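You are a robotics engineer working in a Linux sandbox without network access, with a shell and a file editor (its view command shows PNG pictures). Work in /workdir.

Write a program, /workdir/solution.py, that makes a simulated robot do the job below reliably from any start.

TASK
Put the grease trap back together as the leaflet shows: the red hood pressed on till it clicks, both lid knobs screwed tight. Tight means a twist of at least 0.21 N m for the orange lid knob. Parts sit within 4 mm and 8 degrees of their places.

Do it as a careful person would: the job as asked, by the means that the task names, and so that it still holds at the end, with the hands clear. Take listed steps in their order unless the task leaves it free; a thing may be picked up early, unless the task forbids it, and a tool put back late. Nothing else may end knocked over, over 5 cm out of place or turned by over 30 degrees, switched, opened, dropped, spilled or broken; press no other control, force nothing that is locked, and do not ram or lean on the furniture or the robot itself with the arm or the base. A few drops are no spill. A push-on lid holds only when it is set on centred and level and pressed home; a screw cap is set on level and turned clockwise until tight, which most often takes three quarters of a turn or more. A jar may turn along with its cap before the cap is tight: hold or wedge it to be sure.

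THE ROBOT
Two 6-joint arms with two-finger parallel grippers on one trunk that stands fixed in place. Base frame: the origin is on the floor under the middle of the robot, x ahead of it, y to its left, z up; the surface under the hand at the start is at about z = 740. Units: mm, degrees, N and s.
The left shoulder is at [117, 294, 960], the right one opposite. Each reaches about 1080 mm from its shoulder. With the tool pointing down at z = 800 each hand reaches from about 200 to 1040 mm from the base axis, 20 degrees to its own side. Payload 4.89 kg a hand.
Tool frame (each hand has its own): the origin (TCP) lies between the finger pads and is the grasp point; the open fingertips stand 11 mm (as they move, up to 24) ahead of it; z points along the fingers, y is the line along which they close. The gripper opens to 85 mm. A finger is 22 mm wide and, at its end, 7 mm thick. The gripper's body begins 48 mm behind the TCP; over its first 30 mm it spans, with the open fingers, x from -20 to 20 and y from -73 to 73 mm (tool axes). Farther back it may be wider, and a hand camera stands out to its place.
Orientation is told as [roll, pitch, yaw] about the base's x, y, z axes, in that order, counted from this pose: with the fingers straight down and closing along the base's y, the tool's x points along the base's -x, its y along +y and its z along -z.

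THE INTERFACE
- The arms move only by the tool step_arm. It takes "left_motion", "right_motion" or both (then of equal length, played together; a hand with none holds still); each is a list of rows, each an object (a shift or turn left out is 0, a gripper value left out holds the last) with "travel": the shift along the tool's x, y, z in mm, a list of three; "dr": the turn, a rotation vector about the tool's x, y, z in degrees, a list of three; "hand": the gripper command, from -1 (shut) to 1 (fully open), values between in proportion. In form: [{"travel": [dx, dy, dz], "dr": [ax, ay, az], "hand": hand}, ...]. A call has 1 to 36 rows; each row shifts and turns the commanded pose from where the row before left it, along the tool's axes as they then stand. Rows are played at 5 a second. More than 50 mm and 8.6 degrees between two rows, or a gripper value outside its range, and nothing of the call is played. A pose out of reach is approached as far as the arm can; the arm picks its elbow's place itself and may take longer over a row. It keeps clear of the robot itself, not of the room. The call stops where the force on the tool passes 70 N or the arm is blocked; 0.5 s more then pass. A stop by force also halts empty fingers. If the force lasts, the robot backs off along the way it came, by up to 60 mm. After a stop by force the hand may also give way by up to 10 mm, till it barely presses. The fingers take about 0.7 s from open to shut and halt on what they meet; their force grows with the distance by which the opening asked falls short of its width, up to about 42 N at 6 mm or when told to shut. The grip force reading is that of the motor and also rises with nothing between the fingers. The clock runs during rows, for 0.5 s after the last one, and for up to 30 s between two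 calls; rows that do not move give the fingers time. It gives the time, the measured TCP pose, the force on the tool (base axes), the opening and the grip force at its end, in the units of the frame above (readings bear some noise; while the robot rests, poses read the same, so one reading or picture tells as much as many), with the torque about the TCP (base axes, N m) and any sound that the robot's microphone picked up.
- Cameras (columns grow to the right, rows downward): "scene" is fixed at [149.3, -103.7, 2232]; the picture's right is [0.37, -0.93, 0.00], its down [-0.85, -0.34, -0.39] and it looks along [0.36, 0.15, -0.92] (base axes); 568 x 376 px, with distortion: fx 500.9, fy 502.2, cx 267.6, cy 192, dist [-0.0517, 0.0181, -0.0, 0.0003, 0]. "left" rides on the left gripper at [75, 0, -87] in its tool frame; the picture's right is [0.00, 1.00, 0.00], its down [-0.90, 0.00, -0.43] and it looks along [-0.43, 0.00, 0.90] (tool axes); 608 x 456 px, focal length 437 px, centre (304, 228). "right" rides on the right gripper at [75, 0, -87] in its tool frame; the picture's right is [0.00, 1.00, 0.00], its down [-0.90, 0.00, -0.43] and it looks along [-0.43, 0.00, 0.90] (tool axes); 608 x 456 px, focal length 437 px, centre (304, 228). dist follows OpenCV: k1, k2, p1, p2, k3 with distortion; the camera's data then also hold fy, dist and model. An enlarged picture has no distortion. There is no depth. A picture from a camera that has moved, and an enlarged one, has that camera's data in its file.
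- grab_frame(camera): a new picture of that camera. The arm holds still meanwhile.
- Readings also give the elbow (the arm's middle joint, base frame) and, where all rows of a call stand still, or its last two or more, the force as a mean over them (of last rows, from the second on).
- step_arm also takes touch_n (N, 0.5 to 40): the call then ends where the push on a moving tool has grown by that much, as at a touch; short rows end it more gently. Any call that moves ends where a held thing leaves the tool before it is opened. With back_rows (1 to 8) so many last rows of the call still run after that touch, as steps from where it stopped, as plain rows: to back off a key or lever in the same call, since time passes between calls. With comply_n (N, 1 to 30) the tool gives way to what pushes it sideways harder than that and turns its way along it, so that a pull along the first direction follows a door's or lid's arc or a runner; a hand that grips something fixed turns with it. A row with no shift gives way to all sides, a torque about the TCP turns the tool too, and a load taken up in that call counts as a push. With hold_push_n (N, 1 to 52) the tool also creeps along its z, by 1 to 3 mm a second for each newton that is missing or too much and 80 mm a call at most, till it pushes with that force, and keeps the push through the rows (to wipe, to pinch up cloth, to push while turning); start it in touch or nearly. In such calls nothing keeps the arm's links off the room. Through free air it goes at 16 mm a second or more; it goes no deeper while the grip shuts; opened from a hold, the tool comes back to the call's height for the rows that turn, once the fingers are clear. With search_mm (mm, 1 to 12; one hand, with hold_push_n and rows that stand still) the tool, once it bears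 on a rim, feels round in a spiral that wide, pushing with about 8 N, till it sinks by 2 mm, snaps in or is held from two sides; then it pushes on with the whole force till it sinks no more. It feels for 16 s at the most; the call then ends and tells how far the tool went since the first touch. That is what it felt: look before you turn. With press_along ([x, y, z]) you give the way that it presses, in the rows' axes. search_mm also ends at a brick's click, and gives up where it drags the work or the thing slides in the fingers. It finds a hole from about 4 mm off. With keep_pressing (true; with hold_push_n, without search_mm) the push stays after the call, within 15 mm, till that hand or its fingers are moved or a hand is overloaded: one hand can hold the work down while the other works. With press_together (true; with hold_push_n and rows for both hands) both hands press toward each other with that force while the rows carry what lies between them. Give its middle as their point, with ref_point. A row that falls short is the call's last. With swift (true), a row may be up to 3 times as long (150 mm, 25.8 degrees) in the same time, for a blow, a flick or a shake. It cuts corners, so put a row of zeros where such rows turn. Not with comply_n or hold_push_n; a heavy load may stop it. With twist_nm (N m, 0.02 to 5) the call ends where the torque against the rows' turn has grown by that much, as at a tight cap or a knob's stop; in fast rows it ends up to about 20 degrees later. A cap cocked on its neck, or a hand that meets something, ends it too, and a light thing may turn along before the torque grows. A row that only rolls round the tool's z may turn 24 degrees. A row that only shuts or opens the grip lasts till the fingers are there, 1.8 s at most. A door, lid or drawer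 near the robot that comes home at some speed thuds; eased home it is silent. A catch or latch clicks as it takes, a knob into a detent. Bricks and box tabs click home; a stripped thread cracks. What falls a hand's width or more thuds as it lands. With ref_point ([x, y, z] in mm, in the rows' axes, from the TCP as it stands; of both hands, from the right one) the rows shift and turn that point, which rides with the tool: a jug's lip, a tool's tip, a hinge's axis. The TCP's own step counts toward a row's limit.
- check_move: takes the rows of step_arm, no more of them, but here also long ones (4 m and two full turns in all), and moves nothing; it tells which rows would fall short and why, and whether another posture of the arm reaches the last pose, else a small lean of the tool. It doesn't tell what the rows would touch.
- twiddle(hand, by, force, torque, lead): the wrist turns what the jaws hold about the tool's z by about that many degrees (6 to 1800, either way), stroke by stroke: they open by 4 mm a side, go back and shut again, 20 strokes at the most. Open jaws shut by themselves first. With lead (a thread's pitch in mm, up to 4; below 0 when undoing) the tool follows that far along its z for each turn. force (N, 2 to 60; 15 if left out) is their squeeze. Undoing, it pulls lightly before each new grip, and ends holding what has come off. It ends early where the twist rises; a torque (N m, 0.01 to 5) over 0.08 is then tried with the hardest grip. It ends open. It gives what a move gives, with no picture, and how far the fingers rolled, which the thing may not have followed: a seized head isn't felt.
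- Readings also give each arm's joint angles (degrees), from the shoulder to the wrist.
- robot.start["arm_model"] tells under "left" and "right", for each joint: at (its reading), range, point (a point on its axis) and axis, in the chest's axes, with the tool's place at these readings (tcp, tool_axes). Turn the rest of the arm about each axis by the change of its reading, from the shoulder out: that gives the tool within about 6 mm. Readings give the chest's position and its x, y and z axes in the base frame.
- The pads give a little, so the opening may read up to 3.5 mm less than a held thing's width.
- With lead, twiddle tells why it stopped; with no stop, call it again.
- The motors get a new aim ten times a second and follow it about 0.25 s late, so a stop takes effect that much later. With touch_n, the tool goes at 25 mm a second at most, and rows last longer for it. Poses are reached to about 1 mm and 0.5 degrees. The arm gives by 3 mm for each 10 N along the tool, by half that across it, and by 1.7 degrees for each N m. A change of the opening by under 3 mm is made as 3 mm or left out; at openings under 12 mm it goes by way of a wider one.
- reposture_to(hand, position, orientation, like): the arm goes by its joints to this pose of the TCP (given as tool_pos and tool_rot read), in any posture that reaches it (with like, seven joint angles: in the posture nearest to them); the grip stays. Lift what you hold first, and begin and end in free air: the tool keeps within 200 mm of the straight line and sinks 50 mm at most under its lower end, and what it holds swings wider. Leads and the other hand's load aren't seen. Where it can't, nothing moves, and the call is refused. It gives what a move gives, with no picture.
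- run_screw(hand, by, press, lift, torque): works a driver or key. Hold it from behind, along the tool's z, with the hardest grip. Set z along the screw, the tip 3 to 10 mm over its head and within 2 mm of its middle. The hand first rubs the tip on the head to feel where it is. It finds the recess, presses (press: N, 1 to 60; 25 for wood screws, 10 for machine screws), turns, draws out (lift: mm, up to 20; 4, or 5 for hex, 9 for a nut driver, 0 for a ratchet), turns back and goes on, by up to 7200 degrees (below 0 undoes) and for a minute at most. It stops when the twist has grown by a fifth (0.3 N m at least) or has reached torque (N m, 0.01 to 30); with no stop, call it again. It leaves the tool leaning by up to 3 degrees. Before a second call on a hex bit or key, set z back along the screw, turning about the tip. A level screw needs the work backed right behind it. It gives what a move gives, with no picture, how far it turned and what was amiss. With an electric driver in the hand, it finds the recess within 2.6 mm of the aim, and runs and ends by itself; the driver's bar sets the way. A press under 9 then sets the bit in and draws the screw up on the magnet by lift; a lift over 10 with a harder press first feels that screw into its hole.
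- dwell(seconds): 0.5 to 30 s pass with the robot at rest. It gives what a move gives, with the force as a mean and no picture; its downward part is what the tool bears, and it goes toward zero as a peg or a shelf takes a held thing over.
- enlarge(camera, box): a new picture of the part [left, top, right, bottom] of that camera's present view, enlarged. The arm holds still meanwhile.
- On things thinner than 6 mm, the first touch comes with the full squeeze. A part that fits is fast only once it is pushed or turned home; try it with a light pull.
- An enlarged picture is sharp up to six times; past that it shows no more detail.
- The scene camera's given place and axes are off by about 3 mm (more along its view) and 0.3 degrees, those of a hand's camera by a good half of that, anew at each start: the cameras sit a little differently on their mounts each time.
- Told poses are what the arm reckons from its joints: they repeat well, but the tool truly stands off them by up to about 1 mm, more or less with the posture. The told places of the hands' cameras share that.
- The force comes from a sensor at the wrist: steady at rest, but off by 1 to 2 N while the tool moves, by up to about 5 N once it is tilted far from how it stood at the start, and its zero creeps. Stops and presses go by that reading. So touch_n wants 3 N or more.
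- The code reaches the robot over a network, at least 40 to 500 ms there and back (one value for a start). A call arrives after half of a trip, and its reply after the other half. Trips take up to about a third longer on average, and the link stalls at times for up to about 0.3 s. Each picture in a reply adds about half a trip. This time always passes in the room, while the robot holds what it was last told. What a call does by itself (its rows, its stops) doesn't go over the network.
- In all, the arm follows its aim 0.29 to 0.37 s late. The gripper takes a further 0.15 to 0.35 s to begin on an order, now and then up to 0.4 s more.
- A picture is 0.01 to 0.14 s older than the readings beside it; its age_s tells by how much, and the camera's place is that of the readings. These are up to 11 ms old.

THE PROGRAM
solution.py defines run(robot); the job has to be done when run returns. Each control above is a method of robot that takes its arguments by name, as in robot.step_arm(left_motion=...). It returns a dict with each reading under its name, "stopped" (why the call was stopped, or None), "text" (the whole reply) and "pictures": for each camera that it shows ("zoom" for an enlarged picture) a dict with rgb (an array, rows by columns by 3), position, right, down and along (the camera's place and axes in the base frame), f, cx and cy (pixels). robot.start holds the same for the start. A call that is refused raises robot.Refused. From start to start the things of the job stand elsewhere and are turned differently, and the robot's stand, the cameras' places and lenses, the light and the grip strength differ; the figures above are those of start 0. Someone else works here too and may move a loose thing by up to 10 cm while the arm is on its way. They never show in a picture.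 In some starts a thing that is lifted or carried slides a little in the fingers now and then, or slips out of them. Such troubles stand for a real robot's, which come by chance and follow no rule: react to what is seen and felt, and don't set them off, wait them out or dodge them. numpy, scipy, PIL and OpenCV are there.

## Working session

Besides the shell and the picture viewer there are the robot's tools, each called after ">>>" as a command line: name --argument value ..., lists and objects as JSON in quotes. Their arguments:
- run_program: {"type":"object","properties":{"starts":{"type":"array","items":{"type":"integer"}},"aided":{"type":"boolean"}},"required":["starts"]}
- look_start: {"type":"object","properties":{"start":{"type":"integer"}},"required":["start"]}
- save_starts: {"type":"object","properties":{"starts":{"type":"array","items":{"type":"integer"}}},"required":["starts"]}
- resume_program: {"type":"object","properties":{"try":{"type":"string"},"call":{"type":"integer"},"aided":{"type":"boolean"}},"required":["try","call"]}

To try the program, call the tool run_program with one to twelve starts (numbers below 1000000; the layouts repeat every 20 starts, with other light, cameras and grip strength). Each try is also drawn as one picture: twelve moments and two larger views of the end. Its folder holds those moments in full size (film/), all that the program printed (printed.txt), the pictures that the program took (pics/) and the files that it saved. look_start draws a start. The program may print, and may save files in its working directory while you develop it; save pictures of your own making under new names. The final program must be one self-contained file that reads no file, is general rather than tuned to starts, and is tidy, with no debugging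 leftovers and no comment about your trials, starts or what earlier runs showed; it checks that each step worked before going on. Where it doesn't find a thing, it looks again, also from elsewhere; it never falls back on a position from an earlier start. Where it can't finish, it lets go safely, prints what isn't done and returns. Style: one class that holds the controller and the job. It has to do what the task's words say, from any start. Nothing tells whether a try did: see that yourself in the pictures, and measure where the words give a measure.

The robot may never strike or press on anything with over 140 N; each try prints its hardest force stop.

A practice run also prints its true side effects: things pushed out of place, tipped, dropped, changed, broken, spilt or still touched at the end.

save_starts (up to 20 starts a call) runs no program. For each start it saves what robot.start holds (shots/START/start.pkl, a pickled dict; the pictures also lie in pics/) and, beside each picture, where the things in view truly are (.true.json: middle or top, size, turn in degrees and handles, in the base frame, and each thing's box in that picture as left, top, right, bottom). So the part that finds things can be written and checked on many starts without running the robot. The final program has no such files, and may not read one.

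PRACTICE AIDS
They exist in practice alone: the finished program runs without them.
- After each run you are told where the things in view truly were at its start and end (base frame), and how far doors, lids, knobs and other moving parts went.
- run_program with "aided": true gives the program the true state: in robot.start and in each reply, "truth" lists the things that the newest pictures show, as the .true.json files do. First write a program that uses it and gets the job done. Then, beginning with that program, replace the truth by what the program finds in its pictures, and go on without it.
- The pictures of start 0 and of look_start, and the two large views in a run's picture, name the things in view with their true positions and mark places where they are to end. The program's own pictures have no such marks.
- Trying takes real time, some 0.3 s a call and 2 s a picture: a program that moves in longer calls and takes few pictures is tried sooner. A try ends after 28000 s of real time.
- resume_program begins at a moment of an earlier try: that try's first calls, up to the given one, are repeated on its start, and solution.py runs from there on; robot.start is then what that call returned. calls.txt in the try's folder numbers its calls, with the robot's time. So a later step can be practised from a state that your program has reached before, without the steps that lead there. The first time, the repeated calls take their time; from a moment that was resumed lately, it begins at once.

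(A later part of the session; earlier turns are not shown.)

```bash
cd /workdir; cat src/d_job.py
```

```text
# ---------------------------------------------------------------- the job

ATTEMPTS = 7
FOUND, LIKELY, SURE = 0.45, 0.58, 0.68
NUDGES = ((0, 0), (1.3, 0), (-1.3, 0))
TWIST_AIMED, TWIST_NEEDED = 0.38, 0.29


class Trouble(Exception):
    """A step didn't work out."""


def new_item(thing):
    """A thing on the table: its pose there, its seat in the trap once it is put in,
    and the places where the fingers found nothing."""
    return SimpleNamespace(thing=thing, pose=None, seat=None, is_lost=False, empty=[])


class GreaseTrapJob:
    """The controller and the job. A plan tells how one hand takes an item and sets it on its seat."""

    def __init__(self, robot):
        self.robot = robot
        self.readings = robot.start
        self.aim = {hand: self.tool(hand) for hand in HANDS}
        self.camera_shift = {}
        self.parked = set()
        self.carrying = None
        self.clicked = False
        self.stand = None
        self.trap, *self.items = [new_item(thing) for thing in (TRAP, *PARTS, KNOB)]

    def run(self):
        to_do = list(self.items)
        try:
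            self.persist(self.survey)
            for item in self.items:
                plan = self.persist(self.place, item)
                if item.thing is HOOD:
                    self.persist(self.press_hood, plan)
                if item.thing is KNOB:
                    self.persist(self.screw_knob, plan)
                to_do.pop(0)
            print("The grease trap is back together.")
        except Trouble:
            print("Not done:", ", ".join(item.thing.name for item in to_do))
        for hand in HANDS:
            with suppress(Trouble):
                self.persist(self.park, hand)

    def persist(self, step, *arguments):
        """Does a step; after trouble, lets go safely and tries again."""
        for _ in range(ATTEMPTS):
            try:
                return step(*arguments)
            except Trouble as trouble:
                print(f"Trouble: {trouble}.")
                self.put_back()
        raise Trouble("out of attempts")

    # ------------------------------------------------------------ moving

    def tool(self, hand):
        pose = rigid(self.readings[f"{hand}_tool_pos"])
        pose[:3, :3] = Rotation.from_euler("xyz", self.readings[f"{hand}_tool_rot"], degrees=True).as_matrix()
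        return pose @ pointing_down()

    def width(self, hand):
        return self.readings[f"{hand}_grip_width"]

    def is_gripping(self, plan):
        return abs(self.width(plan.hand) - plan.thing.width) < 3.5

    def step(self, hand, rows, **options):
        self.parked.discard(hand)
        try:
            self.readings = self.robot.step_arm(**{f"{hand}_motion": rows}, **options)
        except self.robot.Refused as refusal:
            raise Trouble(refusal) from refusal
        self.clicked |= any(sound in str(self.readings.get("heard")) for sound in ("snap", "click"))
        return self.readings["stopped"]

    def track(self, hand, expected=None):
        """Keeps account of the commanded pose, round which the measured one scatters."""
        pose = self.tool(hand)
        if expected is not None:
            miss = inv(expected) @ pose
            if norm(miss[:3, 3]) < 1.8 and norm(turn_of(miss)) < 0.9:
                pose = expected @ rigid(0.3 * miss[:3, 3], 0.3 * turn_of(miss))
        self.aim[hand] = pose

    def follow(self, hand, path, opening=None, opening_row=0, **guard):
        """Plays a path of poses, one a row. Tells whether a guard ended it early."""
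        path = (path or [self.aim[hand]])
        path = path + path[-1:] * 2
        for first in range(0, len(path), 36):
            poses = path[first:first + 36]
            moves = [inv(a) @ b for a, b in zip([self.aim[hand]] + poses, poses)]
            rows = [{"travel": move[:3, 3].round(3).tolist(), "dr": turn_of(move).round(3).tolist()} for move in moves]
            if opening is not None and 0 <= opening_row - first < 36:
                rows[opening_row - first]["hand"] = 2 * opening / OPEN - 1
            stopped = self.step(hand, rows, **guard)
            self.track(hand, None if stopped else poses[-1])
            if self.carrying and not self.is_gripping(self.carrying):
                raise Trouble(f"the {self.carrying.thing.name} left the fingers")
            if stopped and not guard:
                raise Trouble(stopped)
            if stopped:
                return True
        return False

    def move(self, hand, goal, step=25.0, **options):
        return self.follow(hand, between(self.aim[hand], goal, step), **options)

    def travel(self, hand, goal, opening=None):
        """Goes to the goal with the other hand out of the way."""
        self.park(HANDS[hand == "left"])
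        self.fly(hand, goal, opening)

    def fly(self, hand, goal, opening=None):
        """Goes to the goal, or as near as the arm reaches, over the top of everything."""
        low = CLEAR_HEIGHT + (self.carrying.grasp[2, 3] if self.carrying else 25)
        up, over = (raised(pose, max(0.0, low - pose[2, 3])) for pose in (self.aim[hand], goal))
        rise, path = between(self.aim[hand], up, 30), [self.aim[hand]]
        for pose in rise + sweep(hand, up, over, 42) + between(over, goal, 30):
            path += between(path[-1], within_reach(hand, pose), 49, 8.5)
        self.follow(hand, path[1:], opening, len(rise))

    def park(self, hand):
        if hand not in self.parked:
            self.fly(hand, lookout(hand, 40, 460), OPEN)
            self.parked.add(hand)

    def set_opening(self, hand, opening):
        self.step(hand, [{"hand": 2 * opening / OPEN - 1}])

    def push_down(self, hand, force, **options):
        down = self.tool(hand)[:3, :3].T @ -UP
        self.step(hand, [{}] * 8, hold_push_n=force, press_along=down.tolist(), **options)
        self.track(hand)

    # ------------------------------------------------------------ looking

    def look(self, hand):
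        picture = self.robot.grab_frame(camera=hand)["pictures"][hand]
        tool = rigid(self.readings[f"{hand}_tool_pos"])
        tool[:3, :3] = np.array([picture["right"], picture["down"], picture["along"]]).T @ CAMERA[:3, :3].T
        covers = [apply(tool, corners(solid)) for solid in finger_boxes(self.width(hand))]
        view = make_view(picture, tool @ CAMERA @ self.camera_shift.get(hand, np.eye(4)), covers)
        view.tool = tool
        return view

    def put_in(self):
        return [(item.thing, item.seat) for item in self.items if item.seat is not None]

    def landmark(self):
        """What now shows of the trap, and the pose of that in the trap."""
        if any(thing is LID for thing, _ in self.put_in()):
            return SEATED_LID, LID.seat
        return screened(TRAP, np.eye(4), self.put_in()), np.eye(4)

    def candidates(self, view, item, near=None):
        """Where the item may be in a view, as pairs of score and pose, best first."""
        thing, offset = self.landmark() if item is self.trap else (item.thing, np.eye(4))
        found = find(view, thing, TABLE + item.thing.foot + offset[2, 3], near)
        if near is not None:
            found.append(rate(view, thing, fit(thing, near @ offset, [view], STANDING)))
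        found = [(score, pose @ inv(offset)) for score, pose in found if score >= FOUND]
        if item is not self.trap:
            taken = [(self.trap.pose, np.array([box(150, 85, 0, RIM)]))]
            taken += [(twin.pose, twin.thing.solids) for twin in self.items if twin is not item
                      and twin.thing is item.thing and twin.pose is not None and twin.seat is None]
            taken += [(pose, np.array([box(8, 8, -10, 20)])) for pose in item.empty]
            found = [(score, pose) for score, pose in found
                     if apart(pose, self.trap.pose) < 750 and clearance([raised(pose, 5)[:3, 3]], taken) > 0]
        elif thing is SEATED_LID:
            found = [(score, nearest_way(pose, item.pose)) for score, pose in found]
        return sorted(found, key=lambda pair: -pair[0])

    def survey(self):
        """Looks over the table with both hands and finds the trap and every part."""
        views = []
        for hand, place in itertools.product(HANDS, LOOKOUTS):
            self.travel(hand, lookout(hand, *place), OPEN)
            views.append(self.look(hand))
        for item in [self.trap] + self.items:
            found = [pair for view in views for pair in self.candidates(view, item)]
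            score, item.pose = max(found, key=lambda pair: pair[0], default=(0, None))
            if score < SURE:
                self.search(item)
        one, other = (item.pose for item in self.items if item.thing.foot)
        self.stand = upright((*(one + other)[:2, 3] / 2, TABLE), yaw_of(one))

    def search(self, item):
        """Finds an item: first round the place where it was last seen, then all over the table."""
        if item.pose is not None and (self.inspect(item, item.pose) or self.stand_up(item)):
            return
        for aside, hand, (bearing, distance, lean) in itertools.product((-1, 1), HANDS, LOOKOUTS):
            self.travel(hand, lookout(hand, bearing + 10 * aside, distance, lean + 8 * aside), OPEN)
            if any(self.inspect(item, pose) for _, pose in self.candidates(self.look(hand), item)[:2]):
                return
        raise Trouble(f"the {item.thing.name} is nowhere to be seen")

    def inspect(self, item, near):
        """Looks for the item round a pose, from up to three sides; tells whether it is there."""
        hand = min(HANDS, key=lambda hand: apart(near, rigid(shoulder(hand))) + 100 * (hand in self.parked))
        height = 240 + 0.5 * (item.thing.top + item.thing.solids[..., 0].max())
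        for roll in (0, 70, -70):
            self.travel(hand, viewpoint(hand, near, height, 30, roll), OPEN)
            found = self.candidates(self.look(hand), item, near)
            if found and found[0][0] >= (LIKELY if roll else SURE):
                item.pose, item.is_lost = found[0][1], False
                return True
        return False

    def lose(self, item):
        item.is_lost = True
        raise Trouble(f"the {item.thing.name} is not where it was")

    def calibrate(self, hand):
        """Finds how the camera truly sits on the hand, from views of the trap with the wrist turned."""
        views = []
        for back, height, roll in ((170, 350, 0), (0, 390, -115), (0, 390, 0), (0, 390, 115)):
            self.travel(hand, viewpoint(hand, self.trap.pose, height, back, roll), OPEN)
            views.append(self.look(hand))
        thing, offset = self.landmark()
        found = [pair for view in views for pair in self.candidates(view, self.trap, self.trap.pose)]
        _, pose = max(found, key=lambda pair: pair[0], default=(0, self.trap.pose))
        pose = upright((*pose[:2, 3], TABLE), yaw_of(pose))
        result = fit(thing, pose @ offset, views, STANDING, (12, 8, 5, 3, 2, 1.5), CAMERA_PLAY)
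        if result.support < LIKELY:
            self.lose(self.trap)
        self.camera_shift[hand], self.trap.pose = result.shift, result.pose @ inv(offset)

    def sight_trap(self, view):
        """Brings the pose of the trap, which stands loose, up to date; tells whether it is still about there."""
        thing, offset = self.landmark()
        result = fit(thing, self.trap.pose @ offset, [view], NEARLY_KNOWN)
        if result.support > LIKELY:
            self.trap.pose = result.pose @ inv(offset)
        return result.support > LIKELY

    def sight_stud(self, view, seat):
        """Corrects the trap's pose by the stud under a knob's seat, round which the lid has some play."""
        expected = self.trap.pose @ rigid((*seat[:2, 3], LID_TOP))
        result = fit(STUD, expected, [view], NEARLY_KNOWN, (4, 3, 2, 1.5))
        if result.support > SURE and apart(result.pose, expected) < 2.5:
            self.trap.pose = rigid((result.pose - expected)[:3, 3]) @ self.trap.pose

    def sight_held(self, view, plan):
        """Takes account of how far the held part has slid up or down in the fingers."""
        seen = view.tool @ plan.seen
        unmoved, *moved = [fit(plan.thing, raised(seen, height), [view], SLIDING, (4, 2))
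                           for height in sorted(range(-20, 15, 2), key=abs)]
        best = max(moved, key=lambda result: result.support)
        if best.support < unmoved.support + 0.12:
            best = unmoved
        slide = rigid((inv(seen) @ best.pose)[2, 3] * UP)
        if abs(slide[2, 3]) > 1.2:
            plan.held, plan.seen = plan.held @ slide, plan.seen @ slide

    def sits(self, hand, item, seat):
        """Looks, from several sides if need be, whether a part sits on that seat."""
        around = [(thing, at) for thing, at in [(TRAP, np.eye(4))] + self.put_in() if not thing.is_round]
        thing = screened(item.thing, seat, [pair for pair in around if pair[0] is not item.thing])
        for roll in (0, -50, 50, 0):
            expected = self.trap.pose @ seat
            overhead = pointing_down((*expected[:2, 3], TABLE + 280), yaw_of(self.aim[hand]), lean_of(self.aim[hand]))
            self.travel(hand, viewpoint(hand, expected, 330, 0, roll) if roll else overhead, OPEN)
            view = self.look(hand)
            if item.thing is not LID and not self.sight_trap(view):
                self.search(self.trap)
                continue
            score, pose = rate(view, thing, fit(thing, self.trap.pose @ seat, [view], ANY_HEIGHT, (4, 3, 2, 1.5)))
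            error = inv(self.trap.pose @ seat) @ pose
            if score > FOUND and norm(error[:2, 3]) < 4 and -8 < error[2, 3] < 4 and abs(yaw_of(error)) < 4:
                return True
        return False

    # ------------------------------------------------------------ planning

    def obstacles(self, item):
        return [(self.trap.pose, TRAP.solids), (self.stand, STAND)] + [
            (other.pose if other.seat is None else self.trap.pose @ other.seat, other.thing.solids)
            for other in self.items if other is not item]

    def free_seats(self, thing):
        if thing is not KNOB:
            return [thing.seat]
        return [seat for seat in KNOB_SEATS if all(apart(seat, taken) > 1 for _, taken in self.put_in())]

    def best_turn(self, hand, item, pose, grasp, opening, needed_rise):
        """The cost and the turn of the best way round to have the hand on a part at that pose."""
        points, around = hand_points(opening), self.obstacles(item)
        best = (np.inf, 0)
        for turn in range(0, 360, 10 if item.thing.is_round else 180):
            tool = pose @ upright(yaw=turn) @ grasp
            cost = effort(hand, tool, needed_rise, CLEAR_HEIGHT - pose[2, 3])
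            if cost < best[0]:
                room = clearance(apply(tool, points), around)
                best = min(best, (cost + max(0.0, 14 - room) / 3 + 20 * (room < 1), turn))
        return best

    def plan(self, item):
        """Chooses the hand, its lean and which way round it takes and sets the part."""
        thing, options = item.thing, []
        for hand, lean, seat in itertools.product(HANDS, range(0, 31, 6), self.free_seats(thing)):
            grasp = grasp_of(thing, lean)
            take_cost, take_turn = self.best_turn(hand, item, item.pose, grasp, thing.width + thing.margin, 40)
            set_cost, set_turn = self.best_turn(hand, item, self.trap.pose @ seat, grasp, thing.width + LET_GO,
                                                hover_height(thing))
            change_cost = 0.5 * (hand in self.parked) + 0.5 * (hand not in self.camera_shift)
            options.append(SimpleNamespace(
                cost=take_cost + set_cost + change_cost + lean / 4, item=item, thing=thing, hand=hand, grasp=grasp,
                source=item.pose @ upright(yaw=take_turn), seat=seat, target=seat @ upright(yaw=set_turn)))
        best = min(options, key=lambda option: option.cost)
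        if best.cost == np.inf:
            raise Trouble(f"no hand can bring the {thing.name} to its place")
        return best

    # ------------------------------------------------------------ taking and setting

    def place(self, item):
        """Takes a part from the table and sets it on its seat."""
        for lost in (self.trap, item):
            if lost.is_lost:
                self.search(lost)
        plan = self.plan(item)
        if plan.hand not in self.camera_shift:
            self.calibrate(plan.hand)
        if item.thing is LID:  # Once it is held, the lid hides the trap.
            self.travel(plan.hand, viewpoint(plan.hand, self.trap.pose, 390), OPEN)
            if not self.sight_trap(self.look(plan.hand)):
                self.lose(self.trap)
        self.take(plan)
        self.insert(plan)
        self.let_go(plan)
        if not self.sits(plan.hand, item, plan.seat):
            self.lose(item)
        item.seat = plan.seat
        return plan

    def take(self, plan):
        """Comes down on a part, looking twice on the way whether it is still there, and grips it."""
        hand, thing = plan.hand, plan.thing
        over = thing.top - thing.tips + 12
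        grip = plan.source @ plan.grasp
        self.travel(hand, raised(grip, max(over + 30, CLEAR_HEIGHT + 25 - grip[2, 3])), OPEN)
        self.sight_source(plan)
        self.descend(hand, between(self.aim[hand], raised(plan.source @ plan.grasp, over), 5), thing.width + thing.margin)
        self.sight_source(plan)
        grip = plan.source @ plan.grasp
        self.follow(hand, arrival(self.aim[hand], raised(grip, over - 4)))
        self.descend(hand, between(self.aim[hand], grip, 4))
        self.set_opening(hand, SHUT)
        self.carrying = plan
        if self.width(hand) < 2:
            plan.item.empty.append(plan.source)
        if not self.is_gripping(plan):
            self.lose(plan.item)
        view = self.look(hand)
        plan.taken_at, plan.held = view.tool, centred(inv(view.tool) @ plan.source)
        plan.seen = inv(view.tool) @ fit(thing, view.tool @ plan.held, [view], IN_HAND, (5, 3, 2)).pose

    def sight_source(self, plan):
        found = self.candidates(self.look(plan.hand), plan.item, plan.source)
        if found:
            plan.item.pose = found[0][1]
        if not found or apart(plan.item.pose, plan.source) > 12:
            self.lose(plan.item)
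        plan.source = nearest_way(plan.item.pose, plan.source, plan.thing.is_round)

    def descend(self, hand, path, opening=None):
        if self.follow(hand, path, opening, touch_n=6):
            raise Trouble(f"the {hand} hand met something on its way down")

    def tool_at_seat(self, plan):
        return self.trap.pose @ plan.target @ inv(plan.held)

    def short_of_seat(self, plan):
        return (self.tool(plan.hand) - self.tool_at_seat(plan))[2, 3]

    def line_up(self, plan):
        """Measures the held part and the trap from high over the seat."""
        goal = self.tool_at_seat(plan)
        self.travel(plan.hand, raised(goal, max(CLEAR_HEIGHT + plan.grasp[2, 3], TABLE + 270) - goal[2, 3]))
        view = self.look(plan.hand)
        self.sight_held(view, plan)
        if plan.thing is not LID:
            hide(view, [apply(view.tool @ plan.held, corners(solid + [[-2], [2]])) for solid in plan.thing.solids])
            if not self.sight_trap(view):
                self.lose(self.trap)
        if plan.thing is KNOB:
            self.sight_stud(view, plan.seat)

    def way_in(self, plan, nudge):
        """The tool's path from over the seat to just past it: slow where the part enters and where it lands."""
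        hand, thing = plan.hand, plan.thing
        seat = rigid((self.trap.pose @ plan.seat)[:3, :2] @ nudge) @ self.trap.pose @ plan.target
        entry, side = thing.entry - plan.seat[2, 3], 0

        def tool_at(height, shift=0.0, slant=0.0):
            return seat @ rigid((side * shift, 0, height), (0, side * slant, 0)) @ inv(plan.held)

        if thing is BAFFLE or thing is WEIR:  # One corner goes in first and then slides down its wall.
            side = -np.sign(seat[:3, 0] @ (seat[:3, 3] - shoulder(hand)))
            stations = [(tool_at(entry + 12, -3, 3), 0), (tool_at(entry, -3, 3), 2), (tool_at(entry, 0.6, 3), 1.2),
                        (tool_at(entry - 6, 0.6, 3), 1.2), (tool_at(entry - 14), 1.2)]
        else:
            stations = [(tool_at(hover_height(thing)), 0), (tool_at(entry + 4), 5), (tool_at(max(entry - 9, 4)), 1.2)]
        path = [stations[0][0]]
        for pose, step in stations[1:] + [(tool_at(4), 5), (tool_at(-7), 1.2)]:
            path += between(path[-1], pose, step, 0.5)
        return path

    def insert(self, plan):
        """Lowers the held part till it rests on its seat; if it catches, tries again a little aside."""
        hand, thing = plan.hand, plan.thing
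        for nudge in NUDGES:
            self.line_up(plan)
            path = self.way_in(plan, nudge)
            self.follow(hand, arrival(self.aim[hand], path[0]))
            self.follow(hand, path[1:], touch_n=4)
            if self.short_of_seat(plan) > 2.5:
                self.sight_held(self.look(hand), plan)
            for feeling in ({}, {"search_mm": 3}):
                if thing.is_round and self.short_of_seat(plan) > 2.5:
                    self.push_down(hand, 10, **feeling)
            if -6 < self.short_of_seat(plan) < 3.5:
                plan.rest = self.tool(hand) @ plan.held
                return
        raise Trouble(f"the {thing.name} does not go onto its seat")

    def let_go(self, plan):
        self.carrying = None
        self.set_opening(plan.hand, plan.thing.width + LET_GO)
        self.track(plan.hand)
        self.move(plan.hand, within_reach(plan.hand, raised(self.aim[plan.hand], plan.thing.top - plan.thing.tips + 10)), 10)

    def put_back(self):
        """Sets a held part down where it was taken; a hand that has lost it just opens."""
        plan = self.carrying
        if plan and self.is_gripping(plan):
            with suppress(Trouble):
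                self.travel(plan.hand, raised(plan.taken_at, 45))
                self.move(plan.hand, raised(plan.taken_at, -3), 3, touch_n=4)
        if plan:
            with suppress(Trouble):
                self.let_go(plan)

    # ------------------------------------------------------------ fallen parts

    def stand_up(self, item):
        """Looks whether a part has fallen over near its place, and rights it; tells whether it now stands."""
        if item.thing is not BASKET:
            return False
        fallen = new_item(LYING_BASKET)
        if not self.inspect(fallen, item.pose):
            return False
        print(f"The {item.thing.name} has fallen over.")
        self.tip_basket(item, fallen.pose)
        return self.inspect(item, item.pose)

    def tip_basket(self, item, pose):
        """Pushes the lying basket by its rim over its lower edge, till it drops onto its bottom."""
        opening, edge, rim = 50, LYING_BODY[0] * (0, 1, 1), LYING_BODY[1] * (0, 1, 1)
        spot = pose @ upright((0, rim[1] + FINGER_HALF_WIDTH + 5, 0), 90)
        grasp = pointing_down((0, 0, rim[2] - 18 + fingertip(opening)))
        (cost, turn), hand = min((self.best_turn(hand, item, spot, grasp, opening, 60), hand) for hand in HANDS)
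        if cost == np.inf:
            raise Trouble("no hand can reach the fallen basket")
        start = spot @ upright(yaw=turn) @ grasp
        self.travel(hand, raised(start, 50), opening)
        self.descend(hand, between(self.aim[hand], start, 5))
        arc = [apply(rigid(edge, (angle, 0, 0)), rim - edge) - rim + (0, -5, angle / 7) for angle in range(0, 58, 3)]
        self.follow(hand, [rigid(pose[:3, :3] @ shift) @ start for shift in arc], touch_n=8)
        self.move(hand, raised(self.aim[hand], 40), 5)
        item.pose = pose @ rigid(edge - (0, rim[2] / 2, 0))

    # ------------------------------------------------------------ pressing and screwing

    def press_hood(self, plan):
        """Presses on the middle of the hood with the shut fingers till it clicks."""
        hand, lean = plan.hand, lean_of(plan.grasp)
        fingertips = rigid((FINGER_HALF_WIDTH * (lean > 1), 0, fingertip(SHUT)))
        on_top = raised(self.trap.pose @ plan.target, HOOD.top) @ pointing_down(lean=lean) @ inv(fingertips)
        self.travel(hand, raised(on_top, 35), SHUT)
        self.move(hand, raised(on_top, -4), 2.5, touch_n=4)
        for force in (28, 38, 48):
            self.push_down(hand, force)
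            if self.clicked:
                break
        self.move(hand, raised(on_top, 30), 10)
        if not self.clicked:
            raise Trouble("the hood did not click")

    def screw_knob(self, plan):
        """Turns a knob clockwise, stroke by stroke, till it is tight."""
        hand, lid_top = plan.hand, self.trap.pose[2, 3] + LID_TOP
        knob = upright(plan.rest[:3, 3], yaw_of(self.trap.pose @ plan.target))

        def tool_at(turn, sink=0.0):
            return raised(knob, -min(sink, max(0.0, knob[2, 3] - lid_top))) @ upright(yaw=turn) @ plan.grasp

        first, last = self.stroke_ends(plan, tool_at)
        self.travel(hand, raised(tool_at(first), 25), KNOB.width + LET_GO)
        self.descend(hand, between(self.aim[hand], tool_at(first), 4))
        for _ in range(4 + 2000 // (first - last + 8)):
            self.set_opening(hand, SHUT)
            if not self.is_gripping(plan):
                raise Trouble("the fingers did not close on the lid knob")
            end = self.stroke(hand, knob, lambda turn: tool_at(turn, THREAD_PITCH * (first - turn) / 360), first, last)
            knob = tool_at(0, THREAD_PITCH * (first - end) / 360) @ inv(plan.grasp)
            loaded = self.twist(hand, knob)
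            self.set_opening(hand, KNOB.width + LET_GO)
            if loaded - self.twist(hand, knob) > TWIST_NEEDED:
                break
            self.follow(hand, [tool_at(turn) for turn in np.linspace(end, first, int((first - end) / 7.5) + 2)])
        else:
            raise Trouble("the lid knob does not get tight")
        self.let_go(plan)
        if not self.sits(hand, plan.item, rigid((*plan.seat[:2, 3], LID_TOP))):
            raise Trouble("the lid knob is not down on the lid")

    def stroke_ends(self, plan, tool_at):
        """The turns, counter-clockwise and clockwise, between which the hand can hold the knob."""
        points, around = hand_points(KNOB.width + LET_GO), self.obstacles(plan.item)

        def is_free(turn):
            tool = tool_at(turn)
            return effort(plan.hand, tool, 25, 25) < np.inf and clearance(apply(tool, points), around) > 1

        return [way * 8 * len(list(itertools.takewhile(is_free, range(way * 8, way * 360, way * 8))))
                for way in (1, -1)]

    def stroke(self, hand, knob, tool_at, first, last):
        """Turns briskly till the knob resists, then in small steps while the twist grows; gives the turn reached."""
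        if not self.follow(hand, [tool_at(turn) for turn in range(first - 8, last - 1, -8)], twist_nm=0.1):
            return last
        middle = (first + last) / 2
        turn, twists = middle + wrap(yaw_of(self.aim[hand]) - yaw_of(knob) - middle), [-np.inf] * 7
        while turn - 4 >= last:
            turn -= 4
            self.follow(hand, [tool_at(turn)])
            twists.append(self.twist(hand, knob))
            if twists[-1] > TWIST_AIMED or twists[-1] < twists[-8] + 0.03:
                break
        return turn

    def twist(self, hand, knob):
        """The torque on the hand about the knob's axis."""
        lever = (self.tool(hand) - knob)[:3, 3] / 1000
        return self.readings[f"{hand}_wrist_torque"][2] + np.cross(lever, self.readings[f"{hand}_force"])[2]


def run(robot):
    GreaseTrapJob(robot).run()
```

```bash
cd /workdir; cat src/a_shapes.py
```

```text
"""Puts the grease trap back together in the leaflet's order: standpipe, hood,
the two plates, basket, lid and the two lid knobs.

Things are found by fitting their known edges to the pictures of the hand cameras.
Units are mm, degrees, N and N m; a pose is a 4x4 matrix. A thing's own frame lies
in the middle of its underside, with x along its length (the trap's x points to its
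outlet) and y along the line on which the fingers close.
"""
import itertools
from contextlib import suppress
from types import SimpleNamespace

import cv2
import numpy as np
from numpy.linalg import inv, norm
from scipy.spatial.transform import Rotation

TABLE = 740.0
HANDS = ("left", "right")
UP = np.array([0.0, 0.0, 1.0])


# ---------------------------------------------------------------- poses

def rigid(position=(0, 0, 0), turn=(0, 0, 0)):
    """A pose from a position and a rotation vector."""
    pose = np.eye(4)
    pose[:3, :3] = Rotation.from_rotvec(turn, degrees=True).as_matrix()
    pose[:3, 3] = position
    return pose


def upright(position=(0, 0, 0), yaw=0.0):
    return rigid(position, (0, 0, yaw))


def pointing_down(position=(0, 0, 0), yaw=0.0, lean=0.0):
    """A tool pose; the camera faces along yaw, and lean swings the fingertips that way."""
    return upright(position, yaw) @ rigid(turn=(0, 180 - lean, 0))


def raised(pose, height):
    return rigid(height * UP) @ pose


def apply(pose, points):
    return np.asarray(points) @ pose[:3, :3].T + pose[:3, 3]


def turn_of(pose):
    return Rotation.from_matrix(pose[:3, :3]).as_rotvec(degrees=True)


def yaw_of(pose):
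    return np.degrees(np.arctan2(-pose[0, 1], pose[1, 1]))


def lean_of(pose):
    return -np.degrees(np.arcsin(pose[2, 0]))


def wrap(angle, period=360.0):
    return (angle + period / 2) % period - period / 2


def apart(a, b):
    """The level distance between two poses."""
    return norm(a[:2, 3] - b[:2, 3])


def nearest_way(pose, like, is_round=False):
    """The pose of a thing that is alike both ways round, or all round, turned to be nearest to like."""
    turn = yaw_of(like) - yaw_of(pose)
    return pose @ upright(yaw=turn if is_round else turn - wrap(turn, 180))


def centred(held):
    """A part's pose in the tool frame once the pads have closed on it."""
    pitch = np.degrees(np.arctan2(held[0, 2], held[2, 2]))
    return rigid(held[:3, 3] * (1, 0, 1), (0, pitch, 0))


# ---------------------------------------------------------------- shapes
# An edge sample is a row: point, tangent, the normals of its two faces, and whether
# it also shows where both faces are in view.

def box(half_x, half_y, low, high, x=0.0, y=0.0):
    return np.array([[x - half_x, y - half_y, low], [x + half_x, y + half_y, high]], float)


def corners(solid):
    return np.array(list(itertools.product(*solid.T)))


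def line(a, b, normal_1=UP, normal_2=UP, crease=True):
    a, b = np.array(a, float), np.array(b, float)
    length = norm(b - a)
    count = int(np.clip(length / 6, 5, 24))
    along = (np.arange(count)[:, None] + 1) / (count + 1)
    rest = np.r_[(b - a) / length, normal_1, normal_2, crease]
    return np.c_[a + along * (b - a), np.tile(rest, (count, 1))]


def loop(half_x, half_y, z):
    """A rectangle on a top face."""
    ends = [(-half_x, -half_y, z), (half_x, -half_y, z), (half_x, half_y, z), (-half_x, half_y, z)]
    return np.vstack([line(ends[i - 1], ends[i]) for i in range(4)])


def block(solid, crease=True):
    """The edges of a box, save the very short ones."""
    edges, unit = [], np.eye(3)
    for axis, side_1, side_2 in itertools.product(range(3), (0, 1), (0, 1)):
        i, j = (axis + 1) % 3, (axis + 2) % 3
        ends = solid.copy()
        ends[:, i], ends[:, j] = solid[side_1, i], solid[side_2, j]
        if norm(ends[1] - ends[0]) >= 4 and (crease or axis < 2):
            edges.append(line(*ends, unit[i] * (2 * side_1 - 1), unit[j] * (2 * side_2 - 1), crease))
    return np.vstack(edges)


def ring(radius, z, x=0.0, half=0):
    """A circle on a top face; or, with half 1 or -1, the near or far half of one, wherever it is seen from."""
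    angle = np.linspace(0, 2 * np.pi, int(np.clip(3 * radius, 16, 60)), endpoint=False)
    out = np.c_[np.cos(angle), np.sin(angle), 0 * angle]
    normal = half * out if half else np.tile(UP, (len(angle), 1))
    return np.c_[radius * out + (x, 0, z), np.cross(UP, out), normal, normal, np.ones(len(angle))]


def shape(name, solids, edges, level, marks, colour=None, hides=True, **more):
    """level is the height of the outline that is searched for; marks are points of known colour."""
    return SimpleNamespace(name=name, solids=np.array(solids), edges=np.vstack(edges), level=level,
                           marks=marks, colour=colour, top=max(solid[1, 2] for solid in solids),
                           screens=np.array(solids if hides else []).reshape(-1, 2, 3), **more)


def screened(thing, pose, others):
    """The thing at a pose, partly hidden by others: pairs of thing and pose, all square to it."""
    boxes = [np.sort(apply(inv(pose) @ at, solid), axis=0) for other, at in others for solid in other.solids]
    return SimpleNamespace(**{**vars(thing), "screens": np.array([*thing.screens, *boxes])})


def part(name, colour, solids, edges, level, marks, width, tips, seat, entry,
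         is_round=False, foot=0.0, margin=24.0):
    """width: between the fingers; tips: height of the fingertips on the part; margin: extra
    opening to take it; foot: height at which it is stored; seat: its pose in the trap;
    entry: height in the trap at which it starts to go in."""
    return shape(name, solids, edges, level, {colour: marks[:, :3]}, colour, not is_round,
                 width=width, tips=tips, seat=seat, entry=entry, is_round=is_round, foot=foot,
                 margin=margin)


def plate(name, colour, height, slot):
    sheet, tab = box(79.6, 2, 0, height - 1), box(24.7, 5.8, height - 19, height - 0.5)
    rim = [edge for edge in block(sheet) if abs(edge[0]) > tab[1, 0] or edge[2] < tab[0, 2]]
    return part(name, colour, [sheet, tab], [rim, block(tab)], height - 1,
                line((-70, 0, height - 1), (70, 0, height - 1)), width=12, tips=height - 18,
                seat=upright((slot, 0, 4), 90), entry=RIM, foot=6)


RIM, STUD_X, STUD_TOP, LID_TOP, SPIGOT_X = 135.0, 147.0, 155.0, 139.0, 90.0
SLOTS = {"yellow": -34.0, "blue": 46.0}
THREAD_PITCH = 1.25

WALLS = [box(129, 1.5, 0, RIM, y=s * 82.5) for s in (-1, 1)] + [box(1.5, 84, 0, RIM, x=s * 127.5) for s in (-1, 1)]
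FLANGE = [box(162, 7, RIM - 2, RIM, y=s * 88) for s in (-1, 1)] + [box(18, 95, RIM - 2, RIM, x=s * 144) for s in (-1, 1)]
STUDS = [box(4, 4, RIM, STUD_TOP, x=s * STUD_X) for s in (-1, 1)]
GUIDES = [box(6.9, 4.5, 60, 129, x=x, y=s * 76.5) for x in SLOTS.values() for s in (-1, 1)]
TRAP = shape("trap", WALLS + FLANGE + STUDS,
             [loop(126, 81, RIM - 0.3), loop(162, 94.8, RIM - 0.3), ring(12.3, 62.3, SPIGOT_X)]
             + [line((x, y, 125), (x, y, 75)) for guide in GUIDES for x in guide[:, 0]
                for y in guide[:, 1] if abs(y) < 75],
             RIM, {colour: np.array([(x + side, y, z) for side in (-5, 5) for y in (-74, 74) for z in (110, 120)])
                   for colour, x in SLOTS.items()}, is_round=False, foot=0.0)
STUD = shape("stud", [box(4, 4, 0, 16)], [ring(3.3, 16, half=-1)], 16, {"bright": ring(1.5, 16)[:, :3]},
             "bright", hides=False, is_round=True)

PIPE = part("standpipe", "bright", [box(20, 20, 0, 58)],
            [ring(20, 57.8), ring(17, 57.8), ring(23.3, 0, half=1), ring(23.3, 15.3, half=1)],
            58, ring(18.5, 58), width=40, tips=32, seat=upright((SPIGOT_X, 0, 44)), entry=62,
            is_round=True)
HOOD = part("hood", "red", [box(24, 24, 0, 26)],
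            [ring(23.9, 25.2), ring(24.9, 0.3, half=1), ring(24.9, 13.6, half=1)],
            25, ring(16, 26), width=50, tips=3, seat=upright((SPIGOT_X, 0, 92)), entry=102,
            is_round=True, margin=20)
BAFFLE = plate("blue baffle", "blue", 127, SLOTS["blue"])
WEIR = plate("yellow weir plate", "yellow", 109, SLOTS["yellow"])
BASKET = part("basket", "green", [box(77, 40, 0, 56), box(76.6, 6.9, 90, 103.3)],
              [block(box(77, 40, 0, 56)), block(box(76.6, 6.9, 90, 103.3))], 103,
              line((-70, 0, 104), (70, 0, 104)), width=14, tips=85, seat=upright((-83.7, 0, 22), 90), entry=RIM)
LID = part("lid", "dark", [box(162, 95, 0, 4), box(49, 9, 24, 37)],
           [block(box(162, 95, 0, 4), crease=False), loop(48.9, 8.5, 37.5)]
           + [ring(4.7, 4, s * STUD_X) for s in (-1, 1)],
           4, loop(110, 65, 4), width=18, tips=19, seat=upright((0, 0, RIM)), entry=STUD_TOP)
KNOB = part("lid knob", "orange", [box(15, 15, 0, 17)],
            [ring(15.6, 17), ring(4.4, 16.3), ring(15.7, 5.5, half=1)], 17, ring(10, 17),
            width=32, tips=4, seat=upright((0, 0, LID_TOP + 4.5)), entry=STUD_TOP, is_round=True)
KNOB_SEATS = [rigid((s * STUD_X, 0, 0)) @ KNOB.seat for s in (-1, 1)]
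SEATED_LID = screened(LID, LID.seat, [(KNOB, seat) for seat in KNOB_SEATS])
LYING_BODY, LYING_HANDLE = box(77, 28, 0, 80), box(76.6, 6.7, 33, 47, y=68.6)
LYING_BASKET = shape("basket", [LYING_BODY, LYING_HANDLE], [block(LYING_BODY), block(LYING_HANDLE)], 80,
                     {"green": line((-70, 68.6, 47), (70, 68.6, 47))[:, :3]}, "green", is_round=False, foot=0.0)
PARTS = (PIPE, HOOD, BAFFLE, WEIR, BASKET, LID, KNOB)
STAND = np.array([box(76, 45, 0, 32)])
FINGER_HALF_WIDTH = 11.0


def fingertip(width):
    """How far the fingertips stand ahead of the TCP at an opening."""
    return 24.7 - 57.2 * (1 - np.sqrt(1 - (width / 114.3 - 0.094) ** 2))


def finger_boxes(width):
    """The fingers and their links, in the tool frame."""
    tip, gap = fingertip(width), width / 2
    sizes = [(11.5, 0, 8, tip - 40, tip + 0.5), (13, 4, 17, tip - 50, tip - 8),
             (16, 0, 28, tip - 60, tip - 32), (20, 10, 40, -60, tip - 44)]
    return [box(x, (far - near) / 2, low, high, y=s * (gap + (near + far) / 2))
            for x, near, far, low, high in sizes for s in (-1, 1)]


def hand_points(width):
    """Points over the outside of the fingers, the gripper's body and the camera."""
    body = [box(20, 70, -78, -48), box(42, 60, -150, -78), box(25, 25, -115, -66, x=75)]
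    grids = [np.meshgrid(*[np.linspace(a, b, 2 + int((b - a) / 25)) for a, b in solid.T])
             for solid in finger_boxes(width) + body]
    return np.vstack([np.reshape(grid, (3, -1)).T for grid in grids])


def grasp_of(thing, lean):
    """The tool's pose in a part's frame as it holds that part."""
    middle = thing.tips + min(8.0, 0.4 * (thing.top - thing.tips)) + 5 * np.sin(np.radians(abs(lean)))
    beyond = (middle - thing.tips - FINGER_HALF_WIDTH * np.sin(np.radians(abs(lean)))) / np.cos(np.radians(lean))
    return pointing_down((0, 0, middle), 0, lean) @ rigid((0, 0, beyond - fingertip(thing.width)))


def hover_height(thing):
    """How far over its seat a part hangs clear of the trap."""
    return max(thing.entry, RIM) + 10 - thing.seat[2, 3]


def clearance(points, obstacles):
    """The least distance from the points to the obstacles, which are pairs of pose and boxes."""
    least = np.inf
    for pose, solids in obstacles:
        local = apply(inv(pose), points)[:, None]
        outside = np.maximum(np.maximum(solids[:, 0] - local, local - solids[:, 1]), 0)
        least = min(least, norm(outside, axis=2).min())
    return least
```

```bash
cd /workdir; cat src/b_vision.py src/c_arm.py
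```

```text
# ---------------------------------------------------------------- seeing

HUES = {"red": (-20, 12), "orange": (13, 33), "yellow": (36, 64), "green": (85, 170), "blue": (195, 245)}

# How far a fit may stray from its first guess: x, y, z and the turns about them, in the thing's frame.
STANDING = (30, 30, 0.4, 0.03, 0.03, 20)
NEARLY_KNOWN = (3, 3, 0.4, 0.03, 0.03, 1.5)
ANY_HEIGHT = (30, 30, 5, 0.03, 0.03, 20)
IN_HAND = (1.0, 0.5, 1.5, 0.1, 0.1, 0.2)
SLIDING = (0.05, 0.2, 1.5, 0.05, 0.05, 0.1)
CAMERA_PLAY = (2, 2, 2, 0.25, 0.25, 0.25)


def edge_directions(image, blur, faint):
    """The doubled direction of a picture's edges: of length 1 where they run clear and straight."""
    dx, dy = (cv2.Sobel(image, -1, *order, scale=1 / 8) for order in ((1, 0), (0, 1)))
    xx, yy, xy = (cv2.GaussianBlur((a * b).sum(axis=2), (0, 0), blur) for a, b in ((dx, dx), (dy, dy), (dx, dy)))
    return np.dstack([yy - xx, -2 * xy]) / (xx + yy + faint)[..., None]


def doubled(directions):
    angle = 2 * np.arctan2(directions[:, 1], directions[:, 0])
    return np.c_[np.cos(angle), np.sin(angle)]


def make_view(picture, camera, covers):
    """A picture made ready for measuring; covers are the point sets of things that block the view."""
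    rgb = picture["rgb"].astype(np.float32)
    view = SimpleNamespace(image=cv2.GaussianBlur(rgb, (0, 0), 0.8), pose=camera, f=picture["f"],
                           centre=np.array([picture["cx"], picture["cy"]]) - 0.5)
    view.directions = edge_directions(view.image, 1.5, 0.01)
    view.usable = np.zeros(rgb.shape[:2], np.uint8)
    view.usable[3:-3, 3:-3] = 1
    hide(view, covers)
    hue, saturation, value = cv2.split(cv2.cvtColor(view.image / 255, cv2.COLOR_RGB2HSV))
    hue = (hue + 60) % 360 - 60
    view.colours = {name: (hue > low) & (hue < high) & (value > 0.08)
                    & (saturation > (0.35 if name in ("green", "blue") else 0.5))
                    for name, (low, high) in HUES.items()}
    span = np.ones((int(view.f / 40) | 1,) * 2, np.uint8)
    view.colours["bright"] = (saturation < 0.4) & (value > 1.06 * cv2.morphologyEx(value, cv2.MORPH_OPEN, span))
    view.colours["dark"] = (saturation < 0.4) & (value < 0.65 * np.percentile(value[view.usable > 0], 90))
    return view


def hide(view, covers):
    for points in covers:
        hull = cv2.convexHull(np.clip(project(view, points), -9999, 9999).round().astype(np.int32))
        cv2.fillConvexPoly(view.usable, hull, 0)


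def project(view, points):
    local = apply(inv(view.pose), points)
    return view.f * local[:, :2] / np.maximum(local[:, 2:], 1) + view.centre


def lookup(mask, pixels):
    """The mask's values at these pixels; False outside the picture."""
    column, row = pixels.round().astype(int).T
    inside = (column >= 0) & (column < mask.shape[1]) & (row >= 0) & (row < mask.shape[0])
    return inside & (mask[row * inside, column * inside] > 0)


def in_sight(view, thing, pose, points):
    """Which of the thing's points neither its own boxes nor the hand hide."""
    ray = (apply(inv(pose), view.pose[:3, 3]) - points)[:, None] + 1e-9
    low = (thing.screens[:, 0] + 0.6 - points[:, None]) / ray
    high = (thing.screens[:, 1] - 0.6 - points[:, None]) / ray
    enters, leaves = np.minimum(low, high).max(axis=2), np.maximum(low, high).min(axis=2)
    hidden = ((enters < leaves) & (leaves > 0)).any(axis=1)
    return ~hidden & lookup(view.usable, project(view, apply(pose, points)))


def visible_edges(view, thing, pose):
    edges = thing.edges
    to_eye = apply(inv(pose), view.pose[:3, 3]) - edges[:, :3]
    first, second = ((edges[:, k:k + 3] * to_eye).sum(axis=1) > 0 for k in (6, 9))
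    edges = edges[(first ^ second) | (first & (edges[:, 12] > 0))]
    return edges[in_sight(view, thing, pose, edges[:, :3])]


def match_edges(view, pose, edges, span):
    """For each edge sample: its normal in the picture, how far along it the picture's edge
    lies, whether there is one within the span (pixels), and whether the two truly agree."""
    pixels = project(view, apply(pose, edges[:, :3]))
    tangent = project(view, apply(pose, edges[:, :3] + 0.1 * edges[:, 3:6])) - pixels
    tangent /= norm(tangent, axis=1, keepdims=True) + 1e-9
    normal = tangent[:, ::-1] * (-1, 1)
    steps = np.arange(-span - 1, span + 1.1, 0.5)
    grid = pixels[:, None] + steps[:, None] * normal[:, None]
    profile = sum(cv2.remap(view.image, (grid + side * tangent[:, None]).astype(np.float32), None,
                            cv2.INTER_LINEAR, borderMode=cv2.BORDER_REPLICATE) for side in (-2, 0, 2)) / 3
    slope = norm(profile[:, 2:] - profile[:, :-2], axis=2)
    before, here, after, steps = slope[:, :-2], slope[:, 1:-1], slope[:, 2:], steps[2:-2]
    peaks = ((here > before) & (here >= after) & (here > 3)) * np.sqrt(here) * np.exp(-(steps / span) ** 2)
    best = np.arange(len(edges)), peaks.argmax(axis=1)
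    bend = np.minimum(before[best] - 2 * here[best] + after[best], -1e-6)
    miss, found = steps[best[1]] + np.clip(0.25 * (before[best] - after[best]) / bend, -0.3, 0.3), peaks[best] > 0
    column, row = pixels.round().astype(int).T
    is_parallel = (view.directions[row, column] * doubled(tangent)).sum(axis=1) > 0.35
    return normal, miss, found, found & (abs(miss) < 1.2) & is_parallel


def fit(thing, guess, views, play, spans=(8, 5, 3, 2, 1.5), camera_play=None):
    """Moves a thing from its guessed pose till its edges lie on those of the views. With
    camera_play the camera's seat on the hand is fitted too, and the views are put right.
    Gives the pose, the share of the edges that were found, and the camera's shift."""
    play = np.r_[play, camera_play or np.full(6, 1e-4)]
    if thing.is_round:
        play[5] = 1e-4
    state, cameras, support = np.zeros(12), [view.pose for view in views], 0.0
    pose, shift = guess, np.eye(4)
    for span in np.repeat(spans, 2):
        matrix, vector, hits = np.diag(play ** -2.0), -state * play ** -2.0, []
        for view in views:
            edges = visible_edges(view, thing, pose)
            if len(edges) < 8:
                continue
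            normal, miss, found, agrees = match_edges(view, pose, edges, span)
            to_camera = inv(view.pose) @ pose
            seen = apply(to_camera, edges[:, :3])
            pull = np.c_[normal, -(normal * seen[:, :2]).sum(axis=1) / seen[:, 2]] * view.f / seen[:, 2:]
            local = pull @ to_camera[:3, :3]
            rows = np.c_[local, np.radians(np.cross(edges[:, :3], local)), -pull, -np.radians(np.cross(seen, pull))]
            weight = found / (1 + (3 * miss / span) ** 2) * min(1.0, 120 / len(edges)) * 4 / span ** 2
            matrix += rows.T @ (rows * weight[:, None])
            vector += rows.T @ (miss * weight)
            hits.extend(agrees)
        if not hits:
            break
        state += np.linalg.solve(matrix, vector)
        pose, support = guess @ rigid(state[:3], state[3:6]), np.mean(hits)
        if camera_play:
            shift = rigid(state[6:9], state[9:])
            for view, camera in zip(views, cameras):
                view.pose = camera @ shift
    return SimpleNamespace(pose=pose, support=support, shift=shift)


def paint_share(view, thing, pose):
    """The share of a thing's marks in view that have their colour."""
    hits = []
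    for colour, points in thing.marks.items():
        points = points[in_sight(view, thing, pose, points)]
        near = cv2.dilate(view.colours[colour].astype(np.uint8), np.ones((3, 3), np.uint8))
        hits.extend(lookup(near, project(view, apply(pose, points))))
    return np.mean(hits) if len(hits) > 3 else 0.0


def rate(view, thing, result):
    """A fit's score, by its edges and its colours, and its pose."""
    return result.support * paint_share(view, thing, result.pose), result.pose


def edge_field(view, thing, origin, size, cell):
    """The picture laid flat on the level of origin, as the doubled direction of its edges."""
    to_camera = inv(view.pose)
    lens = np.array([[view.f, 0, view.centre[0]], [0, view.f, view.centre[1]], [0, 0, 1]])
    warp = lens @ np.c_[to_camera[:3, :2] * cell, apply(to_camera, origin)]

    def flat(image):
        return cv2.warpPerspective(image, warp, (size, size), flags=cv2.INTER_LINEAR | cv2.WARP_INVERSE_MAP)

    gate = cv2.erode(flat(view.usable), np.ones((5, 5), np.uint8))
    if thing.colour:
        gate &= flat(cv2.dilate(view.colours[thing.colour].astype(np.uint8), np.ones((9, 9), np.uint8)))
    return edge_directions(flat(cv2.GaussianBlur(view.image, (0, 0), cell / 3)), 1.0, 20) * gate[..., None]


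def outline_places(view, thing, floor, middle, radius, count):
    """The poses within a square round middle at which the thing's outline best matches the picture."""
    outline = thing.edges[(abs(thing.edges[:, 2] - thing.level) < 1.5) & (thing.edges[:, 5] == 0)]
    extent = norm(outline[:, :2], axis=1).max()
    cell = float(np.clip(extent / 40, min(1.5, extent / 8), 3.0))
    half, reach = int(extent / cell) + 2, int(radius / cell)
    origin = np.r_[middle[:2] - (half + reach) * cell, floor + thing.level]
    field = edge_field(view, thing, origin, 2 * (half + reach) + 1, cell)
    if not field.any():
        return []
    left, top, width, height = cv2.boundingRect(field.any(axis=2).astype(np.uint8))
    left, top = max(0, left - half), max(0, top - half)
    field = field[top:top + height + 2 * half + 1, left:left + width + 2 * half + 1]
    if min(field.shape[:2]) <= 2 * half:
        return []
    best, best_yaw = -1.0, 0.0
    for yaw in [0] if thing.is_round else range(0, 180, 3):
        spin = upright(yaw=yaw)
        column, row = (apply(spin, outline[:, :3])[:, :2] / cell + half).round().astype(int).T
        template = np.zeros((2 * half + 1, 2 * half + 1, 2), np.float32)
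        np.add.at(template, (row, column), doubled(apply(spin, outline[:, 3:6])) / len(outline))
        score = cv2.matchTemplate(field, template, cv2.TM_CCORR)
        best_yaw, best = np.where(score > best, yaw, best_yaw), np.maximum(score, best)
    places = []
    for _ in range(count):
        _, score, _, (column, row) = cv2.minMaxLoc(best)
        if score < 0.25:
            break
        position = origin[:2] + (np.array([column + left, row + top]) + half) * cell
        places.append(upright((*position, floor), best_yaw[row, column]))
        cv2.circle(best, (column, row), int(min(20, extent) / cell), -1.0, -1)
    return places


def find(view, thing, floor, near=None, radius=130):
    """The thing's likely poses in a view, standing at the height floor: pairs of score and pose, best first."""
    if near is None:
        axis, eye = view.pose[:3, 2], view.pose[:3, 3]
        middle, radius = eye + axis * (floor - eye[2]) / axis[2], eye[2] - floor
    else:
        middle = near[:3, 3]
    found = []
    for place in outline_places(view, thing, floor, middle, radius, 8):
        place = max((place, place @ upright(yaw=180)), key=lambda pose: paint_share(view, thing, pose))
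        if paint_share(view, thing, place) > 0.2:
            found.append(rate(view, thing, fit(thing, place, [view], STANDING, (5, 3, 2))))
    return sorted(found, key=lambda pair: -pair[0])


# ---------------------------------------------------------------- the arms

SIDE = {"left": 1, "right": -1}
CAMERA = rigid((75, 0, -87), (0, -25.5, 0)) @ upright(yaw=90)
MAX_STRETCH, MAX_ROLL = 808.0, 160.0
CLEAR_HEIGHT = TABLE + 190
OPEN, SHUT, LET_GO = 85.0, 0.0, 8.0
LOOKOUTS = ((-45, 360, -10), (0, 360, -10), (45, 360, -10), (30, 560, 0), (5, 560, 0), (-20, 560, 0), (-45, 560, 0))


def shoulder(hand):
    return np.array([60.0, 420.0 * SIDE[hand], 960.0])


def posture(hand, pose):
    """How far the arm is stretched at a tool pose, and how far its last joint is rolled."""
    wrist = pose[:3, 3] - 242 * pose[:3, 2] - shoulder(hand)
    heading = np.arctan2(wrist[1], wrist[0]) + SIDE[hand] * np.arcsin(134 / max(134, norm(wrist[:2])))
    ahead = np.array([np.cos(heading), np.sin(heading), 0])
    link = np.cross(pose[:3, 2], np.cross(UP, ahead))
    end = wrist - 100 * link / norm(link)
    return np.hypot(end @ ahead, end[2]), wrap(yaw_of(pose) - np.degrees(heading))


def within_reach(hand, pose):
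    """The pose, drawn toward the shoulder as far as need be."""
    inward = (shoulder(hand) - pose[:3, 3]) * (1, 1, 0)
    while (excess := posture(hand, pose)[0] - MAX_STRETCH) > 0:
        pose = rigid(inward / norm(inward) * (excess + 0.1)) @ pose
    return pose


def lookout(hand, bearing, distance, lean=0.0, height=380.0):
    """A pose high over the table; the bearing counts toward the hand's own side."""
    yaw = bearing * SIDE[hand]
    position = apply(upright(shoulder(hand), yaw), (distance, 0, 0))
    return pointing_down((*position[:2], TABLE + height), yaw, lean)


def viewpoint(hand, pose, height, back=0.0, roll=0.0):
    """A tool pose over a place on the table, drawn back toward the shoulder."""
    way = pose[:3, 3] - shoulder(hand)
    yaw = np.degrees(np.arctan2(way[1], way[0]))
    position = apply(upright((*pose[:2, 3], TABLE), yaw), (-back, 0, height))
    return pointing_down(position, yaw + roll)


def between(start, goal, step, degrees=8.0):
    """Evenly spaced poses after start, up to goal."""
    shift, turn = goal[:3, 3] - start[:3, 3], turn_of(inv(start) @ goal)
    count = int(np.ceil(max(norm(shift) / step, norm(turn) / degrees) - 1e-6))
    return [rigid(shift * k / count) @ start @ rigid(turn=turn * k / count) for k in range(1, count + 1)]


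def sweep(hand, start, goal, step):
    """Like between, but turning the way round that the last joint allows."""
    rolled = posture(hand, goal)[1] - posture(hand, start)[1]
    turn = rolled + wrap(yaw_of(goal) - yaw_of(start) - rolled)
    middle = pointing_down((start[:3, 3] + goal[:3, 3]) / 2, yaw_of(start) + turn / 2,
                           (lean_of(start) + lean_of(goal)) / 2)
    return between(start, middle, step) + between(middle, goal, step)


def arrival(start, goal):
    """A path that ends with a turn of the wrist, whose last joint ignores very small orders."""
    aside = upright(goal[:3, 3], 3) @ rigid(-goal[:3, 3]) @ goal
    return between(start, aside, 20) + between(aside, goal, 20, 1.5)


def effort(hand, pose, needed_rise, wanted_rise):
    """How awkward a pose is for an arm that has to rise from it; infinite if it can't."""
    stretch, roll = posture(hand, pose)
    if abs(roll) > MAX_ROLL or max(stretch, posture(hand, raised(pose, needed_rise))[0]) > MAX_STRETCH:
        return np.inf
    lifted = posture(hand, raised(pose, wanted_rise))[0]
    return (roll / 90) ** 2 + max(0, lifted - 740) / 40 + max(0, lifted - MAX_STRETCH) / 4
```

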